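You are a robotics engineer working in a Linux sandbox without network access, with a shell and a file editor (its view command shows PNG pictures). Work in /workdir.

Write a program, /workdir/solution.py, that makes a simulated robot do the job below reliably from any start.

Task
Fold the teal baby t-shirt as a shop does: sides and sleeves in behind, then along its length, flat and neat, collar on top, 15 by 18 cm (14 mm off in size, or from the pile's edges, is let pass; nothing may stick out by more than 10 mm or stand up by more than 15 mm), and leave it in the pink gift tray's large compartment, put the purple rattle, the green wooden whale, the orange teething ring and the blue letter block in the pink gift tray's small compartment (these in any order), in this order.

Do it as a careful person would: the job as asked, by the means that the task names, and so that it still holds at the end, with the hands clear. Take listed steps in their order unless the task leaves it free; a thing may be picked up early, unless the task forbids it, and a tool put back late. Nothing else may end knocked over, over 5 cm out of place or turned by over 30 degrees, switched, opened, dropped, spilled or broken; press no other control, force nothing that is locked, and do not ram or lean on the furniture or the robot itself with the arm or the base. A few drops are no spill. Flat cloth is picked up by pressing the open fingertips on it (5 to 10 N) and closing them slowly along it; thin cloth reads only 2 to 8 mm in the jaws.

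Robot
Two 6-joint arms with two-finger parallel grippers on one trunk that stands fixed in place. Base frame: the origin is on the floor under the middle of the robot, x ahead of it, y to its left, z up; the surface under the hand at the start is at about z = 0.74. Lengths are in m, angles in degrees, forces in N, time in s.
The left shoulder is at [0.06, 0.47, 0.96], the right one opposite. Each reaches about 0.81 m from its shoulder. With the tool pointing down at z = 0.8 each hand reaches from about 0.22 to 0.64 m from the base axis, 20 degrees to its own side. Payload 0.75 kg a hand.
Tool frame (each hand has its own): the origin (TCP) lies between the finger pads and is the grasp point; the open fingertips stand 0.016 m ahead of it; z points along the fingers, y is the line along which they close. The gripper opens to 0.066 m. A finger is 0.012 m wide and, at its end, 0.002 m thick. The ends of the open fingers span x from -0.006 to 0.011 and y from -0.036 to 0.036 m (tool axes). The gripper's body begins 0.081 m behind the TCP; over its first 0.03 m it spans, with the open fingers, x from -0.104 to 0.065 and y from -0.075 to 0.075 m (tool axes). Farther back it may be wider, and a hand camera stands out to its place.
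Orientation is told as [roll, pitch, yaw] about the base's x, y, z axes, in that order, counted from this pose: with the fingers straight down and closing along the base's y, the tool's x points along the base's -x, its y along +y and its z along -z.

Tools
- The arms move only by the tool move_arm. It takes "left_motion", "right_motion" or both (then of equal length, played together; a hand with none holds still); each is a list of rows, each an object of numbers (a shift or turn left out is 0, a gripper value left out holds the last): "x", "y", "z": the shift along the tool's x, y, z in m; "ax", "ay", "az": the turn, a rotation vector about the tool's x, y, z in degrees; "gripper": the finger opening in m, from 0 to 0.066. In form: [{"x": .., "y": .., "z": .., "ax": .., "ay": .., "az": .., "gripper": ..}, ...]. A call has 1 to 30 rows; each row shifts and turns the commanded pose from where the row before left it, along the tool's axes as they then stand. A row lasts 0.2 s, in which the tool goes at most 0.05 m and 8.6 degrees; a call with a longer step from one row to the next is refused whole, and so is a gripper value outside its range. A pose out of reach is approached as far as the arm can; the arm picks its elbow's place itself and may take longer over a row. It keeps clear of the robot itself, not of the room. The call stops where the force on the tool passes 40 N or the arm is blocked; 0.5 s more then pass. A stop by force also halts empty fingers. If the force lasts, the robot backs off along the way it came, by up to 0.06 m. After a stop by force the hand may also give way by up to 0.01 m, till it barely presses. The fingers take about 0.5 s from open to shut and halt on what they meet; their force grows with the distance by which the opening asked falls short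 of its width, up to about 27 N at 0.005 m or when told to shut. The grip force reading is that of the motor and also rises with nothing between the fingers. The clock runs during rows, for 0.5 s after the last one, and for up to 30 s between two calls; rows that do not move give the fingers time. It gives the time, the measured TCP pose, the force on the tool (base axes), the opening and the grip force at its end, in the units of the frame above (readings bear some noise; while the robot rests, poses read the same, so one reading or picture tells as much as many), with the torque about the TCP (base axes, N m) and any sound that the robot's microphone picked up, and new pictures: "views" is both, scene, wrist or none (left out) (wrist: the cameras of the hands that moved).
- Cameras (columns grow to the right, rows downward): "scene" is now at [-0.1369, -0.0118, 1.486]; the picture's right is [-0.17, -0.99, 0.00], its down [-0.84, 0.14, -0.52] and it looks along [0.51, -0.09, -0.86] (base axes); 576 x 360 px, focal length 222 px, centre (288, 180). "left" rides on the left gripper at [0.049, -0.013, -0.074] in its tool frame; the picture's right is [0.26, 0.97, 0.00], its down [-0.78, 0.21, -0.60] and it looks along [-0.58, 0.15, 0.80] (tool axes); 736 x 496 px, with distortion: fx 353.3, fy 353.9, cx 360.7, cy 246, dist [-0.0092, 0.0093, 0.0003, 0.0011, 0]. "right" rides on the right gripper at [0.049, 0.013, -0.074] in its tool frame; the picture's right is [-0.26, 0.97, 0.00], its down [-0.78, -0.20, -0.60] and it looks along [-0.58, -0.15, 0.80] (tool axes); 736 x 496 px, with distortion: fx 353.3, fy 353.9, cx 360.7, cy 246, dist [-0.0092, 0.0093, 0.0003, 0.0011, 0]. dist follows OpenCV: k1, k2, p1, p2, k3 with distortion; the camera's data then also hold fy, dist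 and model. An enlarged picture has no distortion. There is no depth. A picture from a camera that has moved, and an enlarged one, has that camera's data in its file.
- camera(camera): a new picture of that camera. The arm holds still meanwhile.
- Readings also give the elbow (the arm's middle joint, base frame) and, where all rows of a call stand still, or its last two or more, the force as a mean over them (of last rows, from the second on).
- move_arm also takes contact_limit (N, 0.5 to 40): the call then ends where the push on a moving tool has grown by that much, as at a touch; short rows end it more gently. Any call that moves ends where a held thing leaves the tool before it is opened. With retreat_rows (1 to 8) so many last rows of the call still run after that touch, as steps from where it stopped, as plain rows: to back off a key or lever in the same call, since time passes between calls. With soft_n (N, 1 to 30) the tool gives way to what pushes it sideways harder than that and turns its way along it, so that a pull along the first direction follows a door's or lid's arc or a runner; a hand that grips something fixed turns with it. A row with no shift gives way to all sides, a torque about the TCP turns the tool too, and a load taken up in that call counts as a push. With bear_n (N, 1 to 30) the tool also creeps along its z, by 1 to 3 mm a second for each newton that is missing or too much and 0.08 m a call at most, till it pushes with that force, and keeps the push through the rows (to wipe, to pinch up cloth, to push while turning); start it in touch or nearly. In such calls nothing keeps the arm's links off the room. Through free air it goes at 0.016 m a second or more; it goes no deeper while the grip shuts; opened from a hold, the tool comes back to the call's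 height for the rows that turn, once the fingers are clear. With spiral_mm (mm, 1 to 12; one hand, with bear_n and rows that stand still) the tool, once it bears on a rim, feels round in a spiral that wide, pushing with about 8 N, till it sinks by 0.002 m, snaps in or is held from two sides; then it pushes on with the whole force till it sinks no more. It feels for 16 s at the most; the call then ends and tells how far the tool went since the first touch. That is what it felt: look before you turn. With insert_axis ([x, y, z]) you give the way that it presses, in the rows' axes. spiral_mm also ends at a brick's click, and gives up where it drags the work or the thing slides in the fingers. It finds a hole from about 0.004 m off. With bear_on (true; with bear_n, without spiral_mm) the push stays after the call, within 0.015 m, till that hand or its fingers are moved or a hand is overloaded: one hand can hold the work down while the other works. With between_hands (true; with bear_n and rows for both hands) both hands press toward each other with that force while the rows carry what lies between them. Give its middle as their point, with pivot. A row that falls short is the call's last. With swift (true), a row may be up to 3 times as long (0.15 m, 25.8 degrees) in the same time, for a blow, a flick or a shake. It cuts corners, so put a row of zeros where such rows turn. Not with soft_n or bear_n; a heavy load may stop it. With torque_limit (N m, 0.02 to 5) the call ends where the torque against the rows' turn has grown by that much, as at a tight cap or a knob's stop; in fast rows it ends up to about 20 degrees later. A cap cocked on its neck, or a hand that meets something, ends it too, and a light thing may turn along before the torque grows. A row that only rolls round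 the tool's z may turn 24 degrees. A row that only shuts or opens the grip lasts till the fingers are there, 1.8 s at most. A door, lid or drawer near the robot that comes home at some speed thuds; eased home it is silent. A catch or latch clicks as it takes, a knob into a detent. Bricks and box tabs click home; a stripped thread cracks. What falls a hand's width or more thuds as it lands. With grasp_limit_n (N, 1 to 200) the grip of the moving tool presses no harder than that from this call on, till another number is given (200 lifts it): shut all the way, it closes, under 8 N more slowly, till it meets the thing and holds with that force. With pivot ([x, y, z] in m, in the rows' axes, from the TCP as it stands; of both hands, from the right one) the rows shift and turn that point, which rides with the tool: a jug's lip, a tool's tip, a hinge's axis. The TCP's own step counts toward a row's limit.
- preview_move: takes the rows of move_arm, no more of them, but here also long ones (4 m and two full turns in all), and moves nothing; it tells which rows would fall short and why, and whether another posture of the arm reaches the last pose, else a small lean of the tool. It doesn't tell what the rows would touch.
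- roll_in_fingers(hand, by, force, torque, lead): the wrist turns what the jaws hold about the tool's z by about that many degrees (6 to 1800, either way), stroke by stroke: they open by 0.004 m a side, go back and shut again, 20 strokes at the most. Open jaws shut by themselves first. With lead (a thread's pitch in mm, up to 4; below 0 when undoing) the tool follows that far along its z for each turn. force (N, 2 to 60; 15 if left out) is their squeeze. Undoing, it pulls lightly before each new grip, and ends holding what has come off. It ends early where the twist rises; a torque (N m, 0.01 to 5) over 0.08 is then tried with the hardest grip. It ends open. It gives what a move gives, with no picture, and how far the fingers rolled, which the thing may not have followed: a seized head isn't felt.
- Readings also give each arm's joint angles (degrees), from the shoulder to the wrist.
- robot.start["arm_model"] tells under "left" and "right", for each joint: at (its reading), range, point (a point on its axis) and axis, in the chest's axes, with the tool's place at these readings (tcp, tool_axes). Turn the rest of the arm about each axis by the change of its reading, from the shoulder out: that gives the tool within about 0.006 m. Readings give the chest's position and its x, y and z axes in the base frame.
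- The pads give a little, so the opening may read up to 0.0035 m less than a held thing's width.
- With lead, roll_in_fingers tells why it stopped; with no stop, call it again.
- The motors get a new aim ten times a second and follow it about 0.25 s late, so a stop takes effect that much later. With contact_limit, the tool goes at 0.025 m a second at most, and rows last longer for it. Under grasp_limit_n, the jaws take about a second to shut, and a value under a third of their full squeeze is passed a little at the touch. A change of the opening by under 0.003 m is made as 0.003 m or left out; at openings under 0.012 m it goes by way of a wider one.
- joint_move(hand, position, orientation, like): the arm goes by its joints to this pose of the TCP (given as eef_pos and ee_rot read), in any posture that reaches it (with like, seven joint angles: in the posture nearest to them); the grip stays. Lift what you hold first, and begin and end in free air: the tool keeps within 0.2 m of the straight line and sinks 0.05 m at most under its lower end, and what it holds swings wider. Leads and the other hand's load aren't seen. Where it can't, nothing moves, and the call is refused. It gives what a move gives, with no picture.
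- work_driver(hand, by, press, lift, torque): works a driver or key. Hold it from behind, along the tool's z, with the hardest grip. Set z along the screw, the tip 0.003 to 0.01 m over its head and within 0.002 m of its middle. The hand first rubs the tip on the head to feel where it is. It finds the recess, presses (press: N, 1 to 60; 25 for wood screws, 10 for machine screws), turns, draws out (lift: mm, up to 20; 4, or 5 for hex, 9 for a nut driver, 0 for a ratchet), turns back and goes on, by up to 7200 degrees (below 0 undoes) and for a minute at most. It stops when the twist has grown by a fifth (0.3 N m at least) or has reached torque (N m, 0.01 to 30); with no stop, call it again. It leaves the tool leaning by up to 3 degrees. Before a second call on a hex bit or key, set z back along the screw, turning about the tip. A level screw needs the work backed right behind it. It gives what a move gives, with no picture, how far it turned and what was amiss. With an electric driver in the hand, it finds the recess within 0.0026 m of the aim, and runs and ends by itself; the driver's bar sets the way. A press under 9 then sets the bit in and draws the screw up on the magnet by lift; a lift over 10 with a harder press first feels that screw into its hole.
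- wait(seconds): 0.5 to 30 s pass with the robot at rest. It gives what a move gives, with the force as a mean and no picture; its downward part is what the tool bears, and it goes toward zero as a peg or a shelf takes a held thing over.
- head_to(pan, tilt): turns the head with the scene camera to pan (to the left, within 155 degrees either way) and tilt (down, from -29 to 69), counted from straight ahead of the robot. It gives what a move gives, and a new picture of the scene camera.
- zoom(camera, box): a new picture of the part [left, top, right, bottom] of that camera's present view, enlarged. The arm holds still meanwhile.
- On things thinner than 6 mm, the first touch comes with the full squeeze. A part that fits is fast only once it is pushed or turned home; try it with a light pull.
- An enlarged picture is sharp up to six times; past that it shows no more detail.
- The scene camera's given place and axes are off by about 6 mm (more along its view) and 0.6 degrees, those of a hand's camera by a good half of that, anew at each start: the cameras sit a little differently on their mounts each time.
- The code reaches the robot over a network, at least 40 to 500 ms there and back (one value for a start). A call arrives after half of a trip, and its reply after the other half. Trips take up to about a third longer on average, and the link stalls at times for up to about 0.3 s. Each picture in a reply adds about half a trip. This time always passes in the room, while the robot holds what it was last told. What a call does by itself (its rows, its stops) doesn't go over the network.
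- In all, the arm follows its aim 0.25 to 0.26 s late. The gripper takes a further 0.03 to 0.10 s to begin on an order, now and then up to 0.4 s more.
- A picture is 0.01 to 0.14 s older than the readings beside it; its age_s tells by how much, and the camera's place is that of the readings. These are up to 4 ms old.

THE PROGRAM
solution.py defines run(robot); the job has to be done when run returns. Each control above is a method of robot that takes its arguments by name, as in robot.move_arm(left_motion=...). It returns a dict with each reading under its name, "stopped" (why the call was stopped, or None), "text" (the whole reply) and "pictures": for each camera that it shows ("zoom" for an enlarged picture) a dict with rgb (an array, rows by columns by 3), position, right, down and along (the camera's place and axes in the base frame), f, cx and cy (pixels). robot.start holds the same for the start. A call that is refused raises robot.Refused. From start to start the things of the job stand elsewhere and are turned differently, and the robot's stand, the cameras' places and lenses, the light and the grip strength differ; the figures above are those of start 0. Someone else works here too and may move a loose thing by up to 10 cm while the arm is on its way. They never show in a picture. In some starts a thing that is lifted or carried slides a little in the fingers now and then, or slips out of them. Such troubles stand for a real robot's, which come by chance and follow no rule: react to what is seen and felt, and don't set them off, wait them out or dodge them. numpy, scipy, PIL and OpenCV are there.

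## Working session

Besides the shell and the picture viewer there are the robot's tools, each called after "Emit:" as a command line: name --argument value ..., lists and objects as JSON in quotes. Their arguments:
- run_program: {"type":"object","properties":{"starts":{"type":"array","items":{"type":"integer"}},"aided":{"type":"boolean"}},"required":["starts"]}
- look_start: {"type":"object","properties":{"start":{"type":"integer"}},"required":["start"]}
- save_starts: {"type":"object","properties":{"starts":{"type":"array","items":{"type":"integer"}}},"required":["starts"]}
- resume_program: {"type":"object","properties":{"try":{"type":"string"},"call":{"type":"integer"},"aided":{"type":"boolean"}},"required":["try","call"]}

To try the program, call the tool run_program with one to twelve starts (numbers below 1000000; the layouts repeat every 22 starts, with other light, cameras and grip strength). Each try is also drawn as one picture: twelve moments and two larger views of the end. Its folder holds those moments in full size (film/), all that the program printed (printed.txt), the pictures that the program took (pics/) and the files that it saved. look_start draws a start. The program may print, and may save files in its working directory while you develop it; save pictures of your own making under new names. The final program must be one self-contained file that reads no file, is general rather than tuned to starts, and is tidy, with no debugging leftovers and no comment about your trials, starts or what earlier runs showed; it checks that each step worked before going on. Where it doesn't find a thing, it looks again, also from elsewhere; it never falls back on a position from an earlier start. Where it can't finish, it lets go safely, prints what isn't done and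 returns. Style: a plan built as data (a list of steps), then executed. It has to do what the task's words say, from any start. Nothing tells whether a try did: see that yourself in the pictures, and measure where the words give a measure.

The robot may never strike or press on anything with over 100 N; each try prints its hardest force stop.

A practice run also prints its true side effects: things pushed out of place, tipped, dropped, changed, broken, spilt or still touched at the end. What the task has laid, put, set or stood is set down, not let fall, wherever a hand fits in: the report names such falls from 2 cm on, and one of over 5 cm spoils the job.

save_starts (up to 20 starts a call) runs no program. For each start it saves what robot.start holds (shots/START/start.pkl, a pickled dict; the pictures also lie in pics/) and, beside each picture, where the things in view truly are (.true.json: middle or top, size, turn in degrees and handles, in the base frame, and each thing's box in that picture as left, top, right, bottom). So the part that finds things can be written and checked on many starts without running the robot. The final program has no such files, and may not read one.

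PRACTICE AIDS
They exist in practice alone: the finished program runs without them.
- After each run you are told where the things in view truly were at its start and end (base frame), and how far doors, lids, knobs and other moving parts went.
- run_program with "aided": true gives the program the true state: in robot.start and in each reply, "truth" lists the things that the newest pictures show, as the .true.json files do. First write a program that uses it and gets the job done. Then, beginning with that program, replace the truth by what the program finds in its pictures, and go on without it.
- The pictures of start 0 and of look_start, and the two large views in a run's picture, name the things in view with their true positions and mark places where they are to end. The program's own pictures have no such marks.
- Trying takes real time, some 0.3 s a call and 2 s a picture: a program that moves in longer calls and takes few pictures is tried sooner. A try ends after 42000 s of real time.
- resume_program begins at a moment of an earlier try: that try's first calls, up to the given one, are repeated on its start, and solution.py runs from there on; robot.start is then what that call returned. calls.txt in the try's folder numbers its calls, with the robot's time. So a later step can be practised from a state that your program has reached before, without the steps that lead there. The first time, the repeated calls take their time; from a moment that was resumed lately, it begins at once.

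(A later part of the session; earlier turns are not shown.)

View /workdir/tmp/a.png

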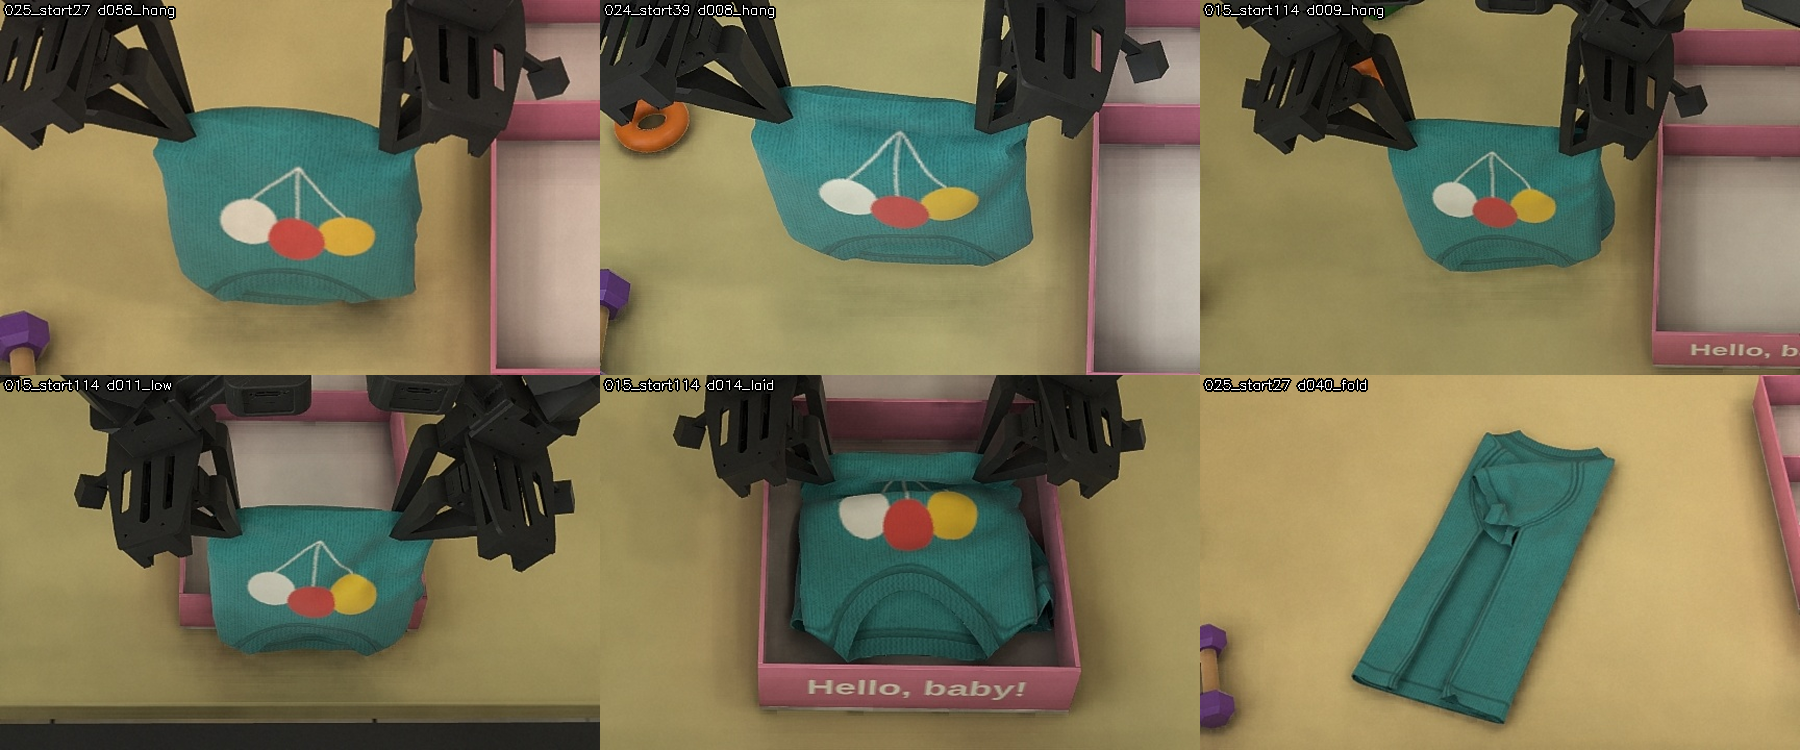

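```bash
cd /workdir && ls dev && wc -l dev/*.py && cat dev/mk.sh && cat dev/core.py
```

```text
an1.py
an2.py
an3.py
an4.py
an5.py
an6.py
an7.py
an8.py
base.py
cloth.py
cloth_old.py
core.py
core_old.py
e1.py
e10.py
e11.py
e12.py
e13.py
e14.py
e2.py
e3.py
e4.py
e5.py
e6.py
e7.py
e8.py
e9.py
hm.py
job.py
load.py
mk.sh
sheet.py
t1.py
things.py
x1.py
    11 dev/an1.py
    54 dev/an2.py
    18 dev/an3.py
    38 dev/an4.py
    30 dev/an5.py
    31 dev/an6.py
     8 dev/an7.py
    15 dev/an8.py
   110 dev/base.py
   193 dev/cloth.py
   120 dev/cloth_old.py
   515 dev/core.py
   527 dev/core_old.py
    22 dev/e1.py
    91 dev/e10.py
   110 dev/e11.py
   113 dev/e12.py
   123 dev/e13.py
    19 dev/e14.py
    19 dev/e2.py
    67 dev/e3.py
    37 dev/e4.py
    47 dev/e5.py
    43 dev/e6.py
    25 dev/e7.py
    47 dev/e8.py
    31 dev/e9.py
    47 dev/hm.py
   519 dev/job.py
    10 dev/load.py
    16 dev/sheet.py
    13 dev/t1.py
   139 dev/things.py
    47 dev/x1.py
  3255 total
#!/bin/bash
# usage: mk.sh [resume_folder calls] ; extra python for dev_setup in $EXTRA ; extra file in $X ; number of steps in $N
cd /workdir
cat dev/core.py dev/things.py dev/cloth.py dev/job.py $X | grep -v '^    job, plan = Job(Rig(robot)), make_plan()' > solution.py
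if [ -n "$1" ]; then
cat >> solution.py <<F
def dev_setup(robot):
    job, purpose = load_job(robot, '$1', $2); plan = make_plan(); plan = plan[[s[0] for s in plan].index(purpose):]
F
else
cat >> solution.py <<F
def dev_setup(robot):
    job, plan = Job(Rig(robot)), make_plan(); job.rig.robot = Counting(robot)
F
fi
cat >> solution.py <<F
    $EXTRA
    return job, plan[:$N]
F
python3 -m pyflakes solution.py 2>/dev/null; python3 -c "import ast;ast.parse(open('solution.py').read())"
import re
from dataclasses import dataclass, field
from itertools import product

import cv2
import numpy as np
from scipy.optimize import least_squares
from scipy.spatial.transform import Rotation
import time, os, pickle  #dbg

# ---------------------------------------------------------------- geometry

TABLE = 0.74                    # height of the table top
CLOTH = TABLE + 0.004           # height of the flat shirt's edge
UP = np.array([0.0, 0.0, 1.0])
DOWN = np.diag([-1.0, 1.0, -1.0])   # tool axes with the fingers straight down
HANDS = ("left", "right")
SIDE = {"left": 1, "right": -1}
OTHER = {"left": "right", "right": "left"}


class Failure(Exception):
    """A step could not be done."""


def vec(*values):
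    return np.array(values, float)


def turn(rotvec):
    return Rotation.from_rotvec(rotvec).as_matrix()


def rotvec(matrix):
    return Rotation.from_matrix(matrix).as_rotvec()


def orient(heading, tilt=0.0, roll=0.0):
    """Tool axes: fingers down, leaning by tilt toward heading, closing across it."""
    return Rotation.from_euler("ZYX", [heading, -tilt, roll], degrees=True).as_matrix() @ DOWN


def unit(degrees):
    return vec(np.cos(np.radians(degrees)), np.sin(np.radians(degrees)), 0.0)


def bearing(direction):
    return np.degrees(np.arctan2(direction[1], direction[0]))


def wrap(angle, period=360.0):
    return (angle + period / 2) % period - period / 2


class Frame:
    """A place on the table: u runs along the angle, v to its left."""

    def __init__(self, x, y, angle):
        self.origin, self.angle = vec(x, y, TABLE), angle
        self.u, self.v = unit(angle), unit(angle + 90)

    def at(self, u, v, height=0.0):
        return self.origin + u * self.u + v * self.v + height * UP

    def carry(self, points):
        """The base coordinates of points given as rows of u, v and, if they have one, height."""
        return self.origin + points @ np.stack([self.u, self.v, UP])[:points.shape[1]]

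    def local(self, points):
        offset = np.asarray(points)[..., :2] - self.origin[:2]
        return np.stack([offset @ self.u[:2], offset @ self.v[:2]], -1)

    def toward(self, goal, share):
        return Frame(*(self.origin + share * (goal.origin - self.origin))[:2],
                     self.angle + share * wrap(goal.angle - self.angle))

    def near(self, other, distance, angle):
        return np.linalg.norm(self.origin - other.origin) < distance and abs(wrap(self.angle - other.angle)) < angle
    def __repr__(self): return 'Frame(%.4f, %.4f, %.1f)' % (*self.origin[:2], self.angle)  #dbg


def outline_distance(points, polygon):
    """Signed distance of 2D points from a closed polygon."""
    edge = np.roll(polygon, -1, 0) - polygon
    offset = points[:, None] - polygon
    share = np.clip((offset * edge).sum(-1) / (edge * edge).sum(-1), 0, 1)
    offset = offset - share[..., None] * edge
    distance = np.hypot(offset[..., 0], offset[..., 1])
    rows, nearest = np.arange(len(points)), distance.argmin(1)
    edge, offset = edge[nearest], offset[rows, nearest]
    return distance[rows, nearest] * np.sign(edge[:, 0] * offset[:, 1] - edge[:, 1] * offset[:, 0])


# -------------------------------------------------------------- kinematics

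UPPER_ARM, FOREARM, HAND = 0.3059, 0.3, 0.216   # HAND: wrist to fingertips
TIP = 0.016                                     # fingertips ahead of the TCP
TOOL_IN_WRIST = np.array([[0.0, 0, 1], [0, 1, 0], [-1, 0, 0]])
STIFFNESS = vec(60, 265, 227, 14, 40, 14)       # of the joints, N m per radian
BODY = np.array([(0.065, 0, -0.097), (-0.104, 0, -0.097), (0, 0.085, -0.097), (0, -0.085, -0.097)])
ROBOT_FRONT, ROOM_LEFT = 0.177, 0.66            # the gripper's body stays between these


class Arm:
    """One arm. A pose is (middle of the fingertips, tool axes)."""

    def __init__(self, name, reply):
        self.name = name
        self.shoulder = vec(*reply["chest position"]) + vec(*reply["arm_model"][name]["point"][1])
        self.errors = np.zeros(12)          # joint zeros, camera shift, camera turn
        self.command = self.reading(reply)  # as the motors count it
        self.trim = np.zeros(3)             # added to every aim, against friction and sag
        self.aim = self.command
        self.exact = True                   # whether the command is known exactly

    def follow(self, command, reply, cut_short):
        """Keep track of a move: its last command or, if it was cut short, where the arm has got to."""
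        self.command = self.reading(reply) if cut_short else command
        if cut_short:
            self.trim, self.exact = np.zeros(3), False
        tip, axes = self.true(self.command)
        self.aim = tip - self.trim, axes

    def reading(self, reply):
        axes = Rotation.from_euler("xyz", reply[self.name + "_ee_rot"], degrees=True).as_matrix() @ DOWN
        return vec(*reply[self.name + "_eef_pos"]) + TIP * axes[:, 2], axes

    def joints(self, pose):
        wrist = pose[0] - HAND * pose[1][:, 2] - self.shoulder
        out, span = np.hypot(wrist[0], wrist[1]), np.linalg.norm(wrist)
        azimuth = np.arctan2(wrist[1], wrist[0])
        cosine = (UPPER_ARM ** 2 + span ** 2 - FOREARM ** 2) / (2 * UPPER_ARM * span)
        upper = np.arctan2(wrist[2], out) + np.arccos(np.clip(cosine, -1, 1))
        fore = np.arctan2(wrist[2] - UPPER_ARM * np.sin(upper), out - UPPER_ARM * np.cos(upper))
        base = Rotation.from_euler("ZY", [azimuth, -fore]).as_matrix()
        hand = Rotation.from_matrix(base.T @ pose[1] @ TOOL_IN_WRIST.T).as_euler("XYX")
        return vec(azimuth, upper, fore - upper, *hand)

    def pose(self, joints):
        azimuth, upper, fore = joints[0], joints[1], joints[1] + joints[2]
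        axes = (Rotation.from_euler("ZY", [azimuth, -fore]) * Rotation.from_euler("XYX", joints[3:])).as_matrix()
        axes = axes @ TOOL_IN_WRIST
        out = UPPER_ARM * np.cos(upper) + FOREARM * np.cos(fore)
        height = UPPER_ARM * np.sin(upper) + FOREARM * np.sin(fore)
        return self.shoulder + vec(out * np.cos(azimuth), out * np.sin(azimuth), height) + HAND * axes[:, 2], axes

    def true(self, read):
        return self.pose(self.joints(read) + self.errors[:6])

    def as_read(self, true):
        return self.pose(self.joints(true) - self.errors[:6])

    def pushing(self, pose, force):
        """The aim at which the soft joints keep the fingertips at the pose while they push with the force."""
        joints = self.joints(pose)
        levers = np.array([self.pose(joints + step)[0] - self.pose(joints)[0] for step in 1e-5 * np.eye(6)]) / 1e-5
        return self.pose(joints + levers @ force / STIFFNESS)

    def reaches(self, pose):
        if np.linalg.norm(pose[0] - HAND * pose[1][:, 2] - self.shoulder) > 0.583:
            return False
        joints = np.degrees(self.joints(pose))
        return joints[1] > 13.5 and abs(joints[5]) < 170

    def has_room(self, pose, margin=0.0):
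        tip, axes = self.as_read(pose)
        body = tip + BODY @ axes.T
        return body[:, 0].min() > ROBOT_FRONT + margin and body[:, 1].max() < ROOM_LEFT

    def leaned(self, tip, axes, toward=None, most=48):
        """The pose with the least further lean that is in reach: toward a heading if that will do, else outward."""
        outward = bearing(tip - self.shoulder)
        for heading, lean in product([outward] if toward is None else [toward, outward], range(most + 1)):
            pose = tip, turn(np.radians(lean) * unit(heading - 90)) @ axes
            if self.reaches(pose):
                return pose
        raise Failure(f"the {self.name} hand does not reach its place")

    def level(self, tip, heading, most=48):
        """A pose in reach whose fingers close along the table, across the heading."""
        outward = abs(wrap(bearing(tip - self.shoulder) - heading)) < 90
        return self.leaned(tip, orient(heading), heading if outward else heading + 180, most)


# ----------------------------------------------------------------- cameras

class View:
    """A picture with its camera's corrected place and axes."""

    def __init__(self, picture, arm=None, reply=None):
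        self.rgb, self.arm = picture["rgb"], arm
        self.focal = vec(picture["f"], picture.get("fy", picture["f"]))
        self.centre = vec(picture["cx"], picture["cy"])
        self.dist = np.array(picture.get("dist", np.zeros(5)), float)
        left, _, right = np.linalg.svd(np.stack([picture["right"], picture["down"], picture["along"]], 1))
        self.given = vec(*picture["position"]), left @ right
        if arm:
            read = arm.reading(reply)
            self.joints = arm.joints(read)
            self.given = read[1].T @ (self.given[0] - read[0]), read[1].T @ self.given[1]
        self.place, self.axes = self.given

    def correct(self, errors):
        """Apply a mount's shift and turn, preceded for a hand camera by the joint zeros."""
        self.place, self.axes = self.given[0] + errors[-6:-3], turn(errors[-3:]) @ self.given[1]
        if self.arm:
            self.tool = self.arm.pose(self.joints + errors[:6])
            self.place, self.axes = self.tool[0] + self.tool[1] @ self.place, self.tool[1] @ self.axes
        return self

    def rays(self, pixels):
        flat = (np.atleast_2d(pixels) + 0.5 - self.centre) / self.focal
        if self.dist.any():
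            flat = cv2.undistortPoints(flat[:, None], np.eye(3), self.dist)[:, 0]
        return np.column_stack([flat, np.ones(len(flat))])

    def meet(self, rays, height):
        rays = rays @ self.axes.T
        return self.place + rays * ((height - self.place[2]) / np.minimum(rays[:, 2], -1e-3))[:, None]

    def points(self, pixels, height):
        return self.meet(self.rays(pixels), height)

    def pixels(self, points):
        local = (np.atleast_2d(points) - self.place) @ self.axes
        flat = local[:, :2] / np.maximum(local[:, 2:], 1e-3)
        radius2 = (flat ** 2).sum(1, keepdims=True)
        return flat * (1 + self.dist[0] * radius2 + self.dist[1] * radius2 ** 2) * self.focal + self.centre - 0.5

    def shares(self):
        """Red, green and blue shares of each pixel, and its brightness."""
        rgb = cv2.GaussianBlur(self.rgb, (0, 0), 0.8).astype(np.float32)
        total = rgb.sum(-1) + 1
        return rgb[..., 0] / total, rgb[..., 1] / total, rgb[..., 2] / total, total


def box(size):
    return np.ones((size, size), np.uint8)


def cloth_mask(view):
    red, green, blue, total = view.shares()
    mask = (green - red > 0.09) & (blue - red > 0.07) & (abs(green - blue) < 0.085) & (total > 80)
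    return cv2.morphologyEx(mask.astype(np.uint8), cv2.MORPH_OPEN, box(3))


def table_mask(view):
    red, green, blue, total = view.shares()
    mask = (red - blue > 0.05) & (green - blue > 0.05) & (abs(red - green) < 0.06) & (total > 170)
    return mask.astype(np.uint8)


def cloth_edge(view, ground=None, count=150):
    """Pixels (to a fraction) where the shirt borders on the ground, by default the table."""
    cloth = cloth_mask(view)
    ground = table_mask(view) if ground is None else ground
    outlines = [c[:, 0] for c in cv2.findContours(cloth, cv2.RETR_EXTERNAL, cv2.CHAIN_APPROX_NONE)[0]
                if cv2.contourArea(c) > 300]
    if not outlines:
        return np.zeros((0, 2))
    col, row = np.concatenate(outlines).T
    beside = cv2.dilate(cv2.erode(ground, box(3)), box(11))
    foreign = cv2.dilate(cv2.erode(1 - (cloth | ground), box(5)), box(13))
    keep = (beside[row, col] > 0) & (foreign[row, col] == 0)
    keep &= (col > 4) & (row > 4) & (col < cloth.shape[1] - 5) & (row < cloth.shape[0] - 5)
    stride = max(1, keep.sum() // count)
    col, row = col[keep][::stride], row[keep][::stride]
    if not len(col):
        return np.zeros((0, 2))
    soft = cv2.GaussianBlur(cloth.astype(np.float32), (0, 0), 2)
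    normal = -np.stack([cv2.Sobel(soft, -1, 1, 0)[row, col], cv2.Sobel(soft, -1, 0, 1)[row, col]], -1)
    normal /= np.linalg.norm(normal, axis=1, keepdims=True) + 1e-9
    pixels, steps = np.column_stack([col, row]), np.arange(-3, 4.01, 0.25)
    across = (pixels[:, None] + steps[:, None] * normal[:, None]).astype(np.float32)
    red = cv2.GaussianBlur(view.rgb[..., 0].astype(np.float32), (0, 0), 0.8)
    rise = np.maximum(np.diff(cv2.remap(red, across[..., 0], across[..., 1], cv2.INTER_LINEAR), axis=1), 0) ** 2
    return pixels + normal * (rise @ (steps[1:] - 0.125) / (rise.sum(1) + 1e-9))[:, None]


# The flat shirt's outline: u from the hem to the collar, v to the side.
HALF_SHIRT = np.array([(0.0, 0.1356), (0.2055, 0.1358), (0.1911, 0.1729), (0.2666, 0.2208), (0.2955, 0.1717),
                       (0.3151, 0.1331), (0.3475, 0.0593), (0.3585, 0.0462), (0.3474, 0.0243)])
SHIRT = np.concatenate([HALF_SHIRT, [(0.3442, 0.0)], HALF_SHIRT[::-1] * [1, -1]])
SHIRT_MIDDLE = 0.183


def fit_outline(points, polygon, guess, within=0.004):
    """The frame in which the polygon fits the points, and the share of points that lie on it."""
    state = vec(*guess.origin[:2], guess.angle)
    for scale in (0.01, within / 4):
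        fit = least_squares(lambda s: outline_distance(Frame(*s).local(points), polygon) / scale, state,
                            x_scale=[0.01, 0.01, 3], loss="cauchy", max_nfev=30)
        state = fit.x
    return Frame(*state), np.mean(abs(fit.fun) < 4)


def fingertip_corners(views):
    """The outer corner of each open fingertip: (point in tool axes, pixel) pairs."""
    brightest = np.max([cv2.GaussianBlur(view.rgb, (0, 0), 0.7).max(-1) for view in views], 0).astype(np.float32)
    view, found = views[0], []
    for side in (1, -1):
        corner = vec(0.008, 0.033 * side, 0)
        col, row = np.round(view.pixels(view.tool[0] + view.tool[1] @ corner)[0]).astype(int)
        patch = cv2.resize(brightest[row - 40:row + 40, col - 40:col + 40], None, fx=4, fy=4)
        dark = patch < (np.percentile(patch, 4) + np.percentile(patch, 50)) / 2
        count, labels, stats, _ = cv2.connectedComponentsWithStats(dark.astype(np.uint8))
        if count > 1:
            rows, cols = np.nonzero(labels == 1 + stats[1:, 4].argmax())
            score = -rows - cols * side * (0.15 if side == SIDE[view.arm.name] else 1.0)
            best = score > score.max() - 2
            found.append((corner, (vec(cols[best].mean(), rows[best].mean()) + 0.5) / 4 - 40.5 + (col, row)))
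    return found


# ------------------------------------------------------------------- robot

OPEN = 0.066


def motion_row(before, after):
    """The row of move_arm that leads from a pose to (tip, axes, opening or None)."""
    shift = before[1].T @ (after[0] - TIP * after[1][:, 2] - before[0] + TIP * before[1][:, 2])
    spin = np.degrees(rotvec(before[1].T @ after[1]))
    row = {key: round(float(value), 6) for key, value in zip(("x", "y", "z", "ax", "ay", "az"), (*shift, *spin))}
    return row if after[2] is None else {**row, "gripper": float(after[2])}


class Rig:
    """The robot, moved and read in true base coordinates."""

    def __init__(self, robot):
        self.robot, self.reply = robot, robot.start
        self.arms = {hand: Arm(hand, robot.start) for hand in HANDS}
        self.scene_errors = np.zeros(6)
        self.scene = View(robot.start["pictures"]["scene"])
        self.t0 = time.time(); self.count = 0; self.trace = []; self.truth = robot.start.get('truth')  #dbg

    def where(self, hand):
        return self.arms[hand].true(self.arms[hand].reading(self.reply))

    def force(self, hand):
        return vec(*self.reply.get(hand + "_mean force", self.reply[hand + "_contact_force"]))

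    def opening(self, hand):
        return self.reply[hand + "_opening"]

    def play(self, paths, may_stop=False, **options):
        """Run {hand: [(tip, axes, opening or None), ...]}, a row each. Returns why it stopped, if it may."""
        arms = {hand: self.arms[hand] for hand in paths}
        goals = [{hand: (*arms[hand].as_read((tip + arms[hand].trim, axes)), opening)
                  for hand, (tip, axes, opening) in zip(paths, row)} for row in zip(*paths.values())]
        shortfalls = 0
        while goals:
            rows = [{hand: arm.command for hand, arm in arms.items()}]
            for goal in goals:
                parts = self.line(rows[-1], goal, 0.046, 8.4)
                rows += [{hand: (*pose[:2], goal[hand][2]) for hand, pose in zip(parts, row)}
                         for row in zip(*parts.values())]
            self.reply = self.robot.move_arm(**options, **{
                hand + "_motion": [motion_row(before[hand], after[hand]) for before, after in zip(rows, rows[1:31])]
                for hand in arms})
            short = dict(re.findall(r"(left|right) hand out of reach\D*(\d+)", self.reply["text"]))
            played = min(30, len(rows) - 1, *map(int, short.values()))
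            for hand, arm in arms.items():
                arm.follow(rows[played][hand][:2], self.reply, self.reply["stopped"] or hand in short)
            self.log_move(paths)  #dbg
            if self.reply["stopped"]:
                if may_stop:
                    return self.reply["stopped"]
                raise Failure(self.reply["stopped"].split(";")[0])
            goals, shortfalls = rows[played + 1:], shortfalls + bool(short)
            if shortfalls > 3:
                raise Failure(f"the {' and '.join(short)} hand does not reach its place")
        return None

    def synchronise(self, hand):
        """After a move that ended early, give the arm its command afresh as an absolute pose."""
        arm = self.arms[hand]
        if not arm.exact:
            tip, axes = arm.command
            self.reply = self.robot.joint_move(
                hand=hand, position=(tip - TIP * axes[:, 2]).tolist(), like=self.reply[hand + "_joint angles"],
                orientation=Rotation.from_matrix(axes @ DOWN).as_euler("xyz", degrees=True).tolist())
            arm.exact = not self.reply["stopped"]
            self.log_move([hand])  #dbg

    def line(self, starts, goals, step=0.035, spin=7.5, opening=None):
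        """Straight paths of equal length from starts to goals."""
        spins = {hand: rotvec(starts[hand][1].T @ goals[hand][1]) for hand in goals}
        rows = int(np.ceil(max(max(np.linalg.norm(goals[hand][0] - starts[hand][0]) / step,
                                   np.degrees(np.linalg.norm(spins[hand])) / spin, 1) for hand in goals)))
        return {hand: [(starts[hand][0] + (goals[hand][0] - starts[hand][0]) * k / rows,
                        starts[hand][1] @ turn(spins[hand] * k / rows), opening) for k in range(1, rows + 1)]
                for hand in goals}

    def go(self, *stages, step=0.035, spin=7.5, opening=None, rest=0, **options):
        """Move through the stages, each {hand: pose}, in straight lines."""
        at = {hand: self.arms[hand].aim for stage in stages for hand in stage}
        paths = {hand: [] for hand in at}
        for stage in stages:
            for hand, path in self.line(at, {**at, **stage}, step, spin, opening).items():
                paths[hand] += path
            at.update(stage)
        return self.play({hand: path + path[-1:] * rest for hand, path in paths.items()}, **options)

    def shifted(self, hands, shift):
        return {hand: (self.arms[hand].aim[0] + shift, self.arms[hand].aim[1]) for hand in hands}

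    def jaws(self, hands, openings, **options):
        return self.play({hand: [(*self.arms[hand].aim, opening) for opening in openings] for hand in hands},
                         **options)

    def untrim(self, hands):
        for hand in hands:
            self.arms[hand].trim = np.zeros(3)

    def settle(self, hands, within=0.0015, weights=(1, 1, 1), tries=3):
        """Trim the commands until the fingertips stand at their aims."""
        for _ in range(tries):
            misses = {hand: (self.arms[hand].aim[0] - self.where(hand)[0]) * weights for hand in hands}
            misses = {hand: miss for hand, miss in misses.items() if np.linalg.norm(miss) > within}
            if not misses:
                return
            for hand, miss in misses.items():
                self.arms[hand].trim = np.clip(self.arms[hand].trim + miss, -0.015, 0.015)
            self.jaws(misses, [None])

    def turn_head(self, pan, tilt):
        self.reply = self.robot.head_to(pan=pan, tilt=tilt)
        self.scene = View(self.reply["pictures"]["scene"]).correct(self.scene_errors)

    def look(self, point, width):
        """An enlarged scene picture that spans about this width at the point."""
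        rows, cols = self.scene.rgb.shape[:2]
        half = width / 2 * self.scene.focal[0] / ((point - self.scene.place) @ self.scene.axes[:, 2])
        half = np.clip(half, cols / 12, cols / 2) * vec(1, rows / cols)
        middle = np.clip(self.scene.pixels(point)[0], half, vec(cols, rows) - half)
        reply = self.robot.zoom(camera="scene", box=[int(round(v)) for v in (*(middle - half), *(middle + half))])
        self.truth = reply.get('truth') or self.truth  #dbg
        return View(reply["pictures"]["zoom"]).correct(self.scene_errors)

    def look_with(self, hand):
        picture = self.robot.camera(camera=hand)["pictures"][hand]
        return View(picture, self.arms[hand], self.reply).correct(self.arms[hand].errors)

    def calibrate(self, scene_views, hand_views, shirt):
        """Find the arms' and cameras' errors that make all views agree on the flat shirt."""
        views = scene_views + hand_views["left"] + hand_views["right"]
        rays = [view.rays(pixels) if len(pixels) else np.zeros((0, 3))
                for view in views for pixels in [cloth_edge(view, count=70)]]
        corners = {hand: fingertip_corners(hand_views[hand]) for hand in HANDS}
        arm_spread = vec(0.012, 0.006, 0.008, 0.04, 0.025, 0.04, *[0.002] * 3, *[0.005] * 3)
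        spread = np.concatenate([[0.004] * 3, [0.007] * 3, arm_spread, arm_spread])
        parts = {None: slice(3, 9), self.arms["left"]: slice(9, 21), self.arms["right"]: slice(21, 33)}

        def misfit(state, scale):
            frame, terms = Frame(*state[:3]), [state[3:] / spread]
            for view, ray in zip(views, rays):
                view.correct(state[parts[view.arm]])
                error = outline_distance(frame.local(view.meet(ray, CLOTH)), SHIRT) / scale
                terms.append(0.4 * np.sign(error) * np.sqrt(np.log1p(error ** 2)))
            for hand in HANDS:
                view = hand_views[hand][0]
                for corner, pixel in corners[hand]:
                    error = (view.pixels(view.tool[0] + view.tool[1] @ corner)[0] - pixel) / 8000 / scale
                    terms.append(3 * np.arctan(error / 3))
            return np.concatenate(terms)

        state = np.concatenate([shirt.origin[:2], [shirt.angle], np.zeros(30)])
        for scale in (0.015, 0.004, 0.0012):
            state = least_squares(misfit, state, args=(scale,), x_scale=[0.01, 0.01, 1, *spread], max_nfev=8).x
        misfit(state, scale)
        shirt = Frame(*state[:3])
        agreement = [np.mean(abs(outline_distance(shirt.local(view.meet(ray, CLOTH)), SHIRT)) < 0.004)
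                     for view, ray in zip(views, rays) if len(ray)]
        self.scene_errors = state[parts[None]]
        self.scene.correct(self.scene_errors)
        for arm in self.arms.values():
            arm.errors, arm.trim = state[parts[arm]], np.zeros(3)
            arm.aim = arm.true(arm.command)
        self.note('calib', shirt, np.round(agreement, 2), [len(r) for r in rays], '\n ', np.round(state[3:9] * ([1000] * 3 + [57.3] * 3), 1), *[np.round(a.errors * ([57.3] * 6 + [1000] * 3 + [57.3] * 3), 1) for a in self.arms.values()])  #dbg
        return agreement
#dbg{
    def note(self, *a):
        with open('log.txt', 'a') as f: print('#', *a, file=f)
    def log_move(self, hs):
        import inspect
        names = [f.function for f in inspect.stack(0)[2:6] if f.function not in ('play', 'go', 'jaws', '<lambda>')]
        o = '%-9s w%.0f t%.1f' % (names[0][:9], time.time()-self.t0, self.reply['time'])
        for h in hs:
            a = self.arms[h]; p, R = self.where(h)
            o += ' | %s %s e%s r%s F%s o%.1f g%.0f' % (h[0], np.round(p*1000).astype(int), np.round((p-a.aim[0])*1000).astype(int), np.round(np.degrees(rotvec(R@a.aim[1].T))).astype(int), np.round(self.force(h)).astype(int), self.opening(h)*1000, self.reply[h+'_grasp_force'])
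        extra = [l for l in self.reply['text'].split('\n') if not l.startswith(('left_', 'right_', 'time', 'chest', 'head', 'left joints', 'right joints'))]
        with open('log.txt', 'a') as f: print(o, self.reply['stopped'] or '', *[e[:200] for e in extra if not self.reply['stopped']], file=f)
        with open('trace.pkl', 'ab') as f: pickle.dump((names[0], {k: v for k, v in self.reply.items() if k not in ('pictures', 'truth')}, {h: (a.command, a.aim, a.trim, a.errors) for h, a in self.arms.items()}, self.scene_errors), f)
    def keep(self, view, tag):
        self.count += 1; cv2.imwrite('d%03d_%s.jpg' % (self.count, tag), view.rgb[..., ::-1], [cv2.IMWRITE_JPEG_QUALITY, 95])
        with open('views.pkl', 'ab') as f: pickle.dump((self.count, tag, {k: (v.name if k == 'arm' and v else v) for k, v in view.__dict__.items() if k != 'rgb'}), f)
        return view
    def snap(self, tag, point, width=0.55): return self.keep(self.look(point, width), tag)
    def snap_hand(self, tag, hand): return self.keep(self.look_with(hand), tag + '_' + hand[0])
    def shirt_truth(self, frame):
        t = self.thing('shirt')
        if t: self.note('truth top %.3f' % t['top_z'], 'corners', *[np.round(frame.local(p) * 1000).astype(int) for p in t['corners']], 'own', *[np.round([*frame.local(p) * 1000, p[2] * 1000 - 740]).astype(int) for p in t['own_corners']], 'neck', np.round(frame.local(t['neck']) * 1000).astype(int))
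    def lean(self, R): return round(float(np.degrees(np.arccos(np.clip(-R[2, 2], -1, 1)))))
    def thing(self, name):
        for t in self.truth or []:
            if t['name'].endswith(name): return t
#dbg}


#dbg{
def start_no(): return int(os.getcwd().split('start')[-1].split('_')[0])
def run_no(): return int(os.path.basename(os.getcwd()).split('_')[0])
#dbg}
```

```bash
cd /workdir && cat dev/cloth.py
```

```text
# ------------------------------------------------------------- basic moves

def park(rig, hands, opening=None):
    rig.untrim(hands)
    rig.go({hand: (vec(0.3, 0.46 * SIDE[hand], 0.97), orient(0)) for hand in hands}, step=0.04, opening=opening)
    for hand in hands:
        rig.synchronise(hand)


def withdraw(rig, hands):
    """Lift the hands and park them, the one nearer to the robot first."""
    rig.untrim(hands)
    aims = {hand: rig.arms[hand].aim for hand in hands}
    rig.go({hand: rig.arms[hand].leaned(vec(*tip[:2], max(tip[2], TABLE + 0.11)), axes)
            for hand, (tip, axes) in aims.items()}, step=0.02)
    if len(hands) > 1:
        first = min(hands, key=lambda hand: aims[hand][0][0])
        rig.go(rig.shifted([first], vec(0, 0.14 * SIDE[first], 0.03)), step=0.04)
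    park(rig, hands)


def lower(rig, poses, heights, opening=None):
    """Bring the hands down over their poses in stages, trimming away what they miss."""
    def above(height):
        return {hand: rig.arms[hand].leaned(tip + height * UP, axes) if height > 0.05 else (tip + height * UP, axes)
                for hand, (tip, axes) in poses.items()}
    rig.go(above(0.085), above(heights[0]), opening=opening)
    for height in heights[1:]:
        for hand in poses:
            arm = rig.arms[hand]
            arm.trim = np.clip(arm.trim + 0.8 * (arm.aim[0] - rig.where(hand)[0]), -0.012, 0.012)
        rig.go(above(height), step=0.01)


def press(rig, poses, force):
    """Press the fingertips down: lightly first, then in full from the height at which they have come to rest."""
    def pushing(push):
        return {hand: rig.arms[hand].pushing(pose, -push * UP) for hand, pose in poses.items()}
    rig.go(poses, pushing(3), step=0.006, rest=1)
    poses = {hand: (tip + UP * np.clip(rig.where(hand)[0][2] - tip[2] - 0.001, -0.003, 0.006), axes)
             for hand, (tip, axes) in poses.items()}
    rig.go(pushing(force), step=0.006, rest=1)


# ------------------------------------------------------------- cloth moves

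def slide(rig, frame, goal, spots, opening=0.05, force=7):
    """Press the open hands on the cloth at {hand: (u, v, height)} and slide it, held taut, from its frame to the goal."""
    middle = np.mean(list(spots.values()), 0)

    def poses(at, share):
        return {hand: rig.arms[hand].level(at.at(*(spot + share * (spot - middle) * (0.02, 0.02, 0))),
                                           at.angle - 45 * SIDE[hand]) for hand, spot in spots.items()}
    goal = frame.toward(goal, 1.02)     # the cloth trails a little
    start, end = poses(frame, 0), poses(goal, 1)
    lower(rig, start, [0.04, 0.022, 0.012], opening)
    press(rig, start, force)
    offsets = {hand: rig.where(hand)[0] - start[hand][0] for hand in spots}
    rig.go(*[{hand: rig.arms[hand].pushing((tip + offsets[hand] * UP, axes), -force * UP)
              for hand, (tip, axes) in poses(frame.toward(goal, k), k).items()} for k in (1 / 3, 2 / 3, 1)],
           step=0.012, spin=3)
    misses = {hand: (end[hand][0] + offsets[hand] - rig.where(hand)[0]) * (1, 1, 0) for hand in spots}
    rig.go({hand: (rig.arms[hand].aim[0] + misses[hand], rig.arms[hand].aim[1]) for hand in spots}, step=0.012)
    withdraw(rig, list(spots))


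def pinch(rig, grasps, width, force):
    """Pinch up an edge with each hand, {hand: (point for the inner finger, outward direction, tool axes)}."""
    poses = {hand: (point + out * width / 2, axes) for hand, (point, out, axes) in grasps.items()}
    lower(rig, poses, [0.036, 0.02, 0.009], width)
    press(rig, poses, force)
    for h in grasps: rig.snap_hand('press', h)  #dbg
    for _ in range(3):
        start = max(map(rig.opening, grasps))
        if not rig.jaws(grasps, [*np.arange(start - 0.005, 0.008, -0.005), 0.0, 0.0], may_stop=True):
            break
    rig.untrim(grasps)
    rig.go({hand: (rig.where(hand)[0] + 0.018 * UP, axes) for hand, (_, axes) in poses.items()}, step=0.01)
    for h in grasps: rig.snap_hand('shut', h)  #dbg
    check_hold(rig, grasps)


def check_hold(rig, hands):
    for hand in hands:
        if rig.opening(hand) < 0.0002:
            raise Failure(f"the {hand} hand holds no cloth")


def rolled(axes, out, degrees):
    """The axes turned so that the finger on the outward side stands lower."""
    return turn(np.radians(degrees) * np.cross(UP, out)) @ axes


def carry_over(rig, ends, apex, rows=18):
    """Take the pinched cloth along arches to the end poses."""
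    paths = {}
    for hand, (last, end_axes) in ends.items():
        first, axes = rig.arms[hand].aim
        rise, paths[hand] = apex * np.linalg.norm(last - first) / 2, []
        for k in np.linspace(0, 1, rows + 1)[1:]:
            share = (1 - np.cos(np.pi * k)) / 2
            tip = first + (last - first) * share + UP * rise * np.sin(np.pi * k)
            paths[hand].append((*rig.arms[hand].leaned(tip, axes @ turn(rotvec(axes.T @ end_axes) * share)), None))
    rig.play(paths)
    check_hold(rig, ends)


# -------------------------------------------------------- seeing the shirt

def search(rig, point, width):
    """Scene pictures to look for a thing in: round the point, then all over the table, then with the head turned."""
    yield rig.look(point, width)
    yield rig.look(vec(0.45, 0.03, TABLE), 1.4)
    for pan in (20, -20):
        rig.turn_head(pan, HEAD_TILT)
        view = rig.look(vec(0.45, 0.016 * pan, TABLE), 1.0)
        rig.turn_head(0, HEAD_TILT)
        yield view


def cloth_middle(view):
    count, labels, stats, _ = cv2.connectedComponentsWithStats(cloth_mask(view))
    if count < 2:
        return None
    rows, cols = np.nonzero(labels == 1 + stats[1:, 4].argmax())
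    return view.points(vec(cols.mean(), rows.mean()), CLOTH)[0]


def folded_outline(folds):
    """The shirt's outline, cut along the folds {side: (slope, offset)}."""
    polygon = SHIRT
    for side, line in folds.items():
        beyond, cut = side * polygon[:, 1] - np.polyval(line, polygon[:, 0]), []
        for k, point in enumerate(polygon):
            if beyond[k] * beyond[k - 1] < 0:
                cut.append(point + (polygon[k - 1] - point) * beyond[k] / (beyond[k] - beyond[k - 1]))
            if beyond[k] <= 0:
                cut.append(point)
        polygon = np.array(cut)
    return polygon


def find_shirt(rig, folds):
    """The frame of the shirt, flat but for the folds, with its origin in the middle of the hem."""
    for view in search(rig, vec(0.46, 0.02, TABLE), 0.75):
        rig.keep(view, 'shirt')  #dbg
        middle, edge = cloth_middle(view), cloth_edge(view, count=250)
        if middle is None or len(edge) < 40:
            continue
        fits = [fit_outline(view.points(edge, CLOTH), folded_outline(folds),
                            Frame(*(middle - SHIRT_MIDDLE * unit(angle))[:2], angle), 0.008) for angle in (0, -25, 25)]
        shirt, share = max(fits, key=lambda fit: fit[1])
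        rig.note('shirt', shirt, round(share, 2))  #dbg
        if share > 0.6:
            return shirt
    raise Failure("the shirt is not to be seen lying flat")


def measure_fold(rig, guess, folds, side):
    """The shirt's frame as its other half shows it, and the line of the fold on this side (None if hidden)."""
    view = rig.look(guess.at(0.17, 0), 0.6)
    rig.keep(view, 'fold')  #dbg
    points, shirt = view.points(cloth_edge(view, count=400), CLOTH), guess
    outline = folded_outline({other: line for other, line in folds.items() if other != side})
    for _ in range(2):
        half = points[side * shirt.local(points)[:, 1] < 0.02]
        if len(half) > 20:
            shirt, share = fit_outline(half, outline, shirt, 0.006)
    u, v = shirt.local(points).T
    on_fold = (side * v > 0.04) & (u > 0.02) & (u < 0.31)
    seen = on_fold.sum() > 20 and np.ptp(u[on_fold]) > 0.15
    line = np.polyfit(u[on_fold], side * v[on_fold], 1) if seen else None
    rig.note('fold', side, shirt, round(share, 2), len(points), None if line is None else (np.round(np.polyval(line, [0.03, 0.24]), 4), np.round([u[on_fold].min(), u[on_fold].max()], 2)))  #dbg
    return shirt, line


def measure_pack(view, guess, height):
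    """The folded shirt's frame, with the origin in the middle of its near end, and its length and width."""
    points = view.points(cloth_edge(view, 1 - cloth_mask(view), 400), height)
    if len(points) < 40:
        raise Failure("the folded shirt is not to be seen")
    u, v = guess.local(points).T
    v = v - (v.min() + v.max()) / 2
    flanks = [(side * v > 0.04) & (u > u.min() + 0.025) & (u < u.max() - 0.035) for side in (1, -1)]
    if min(flank.sum() for flank in flanks) < 5:
        raise Failure("the shirt does not lie as a pack")
    pack = Frame(*guess.origin[:2], guess.angle + np.degrees(np.mean([np.polyfit(u[k], v[k], 1)[0] for k in flanks])))
    u, v = pack.local(points).T
    middle = np.mean([np.median(v[flank]) for flank in flanks])
    end = np.median(u[(abs(v - middle) < 0.05) & (u < u.min() + 0.03)])
    return Frame(*pack.at(end, middle)[:2], pack.angle), u.max() - end, np.ptp(v)
```

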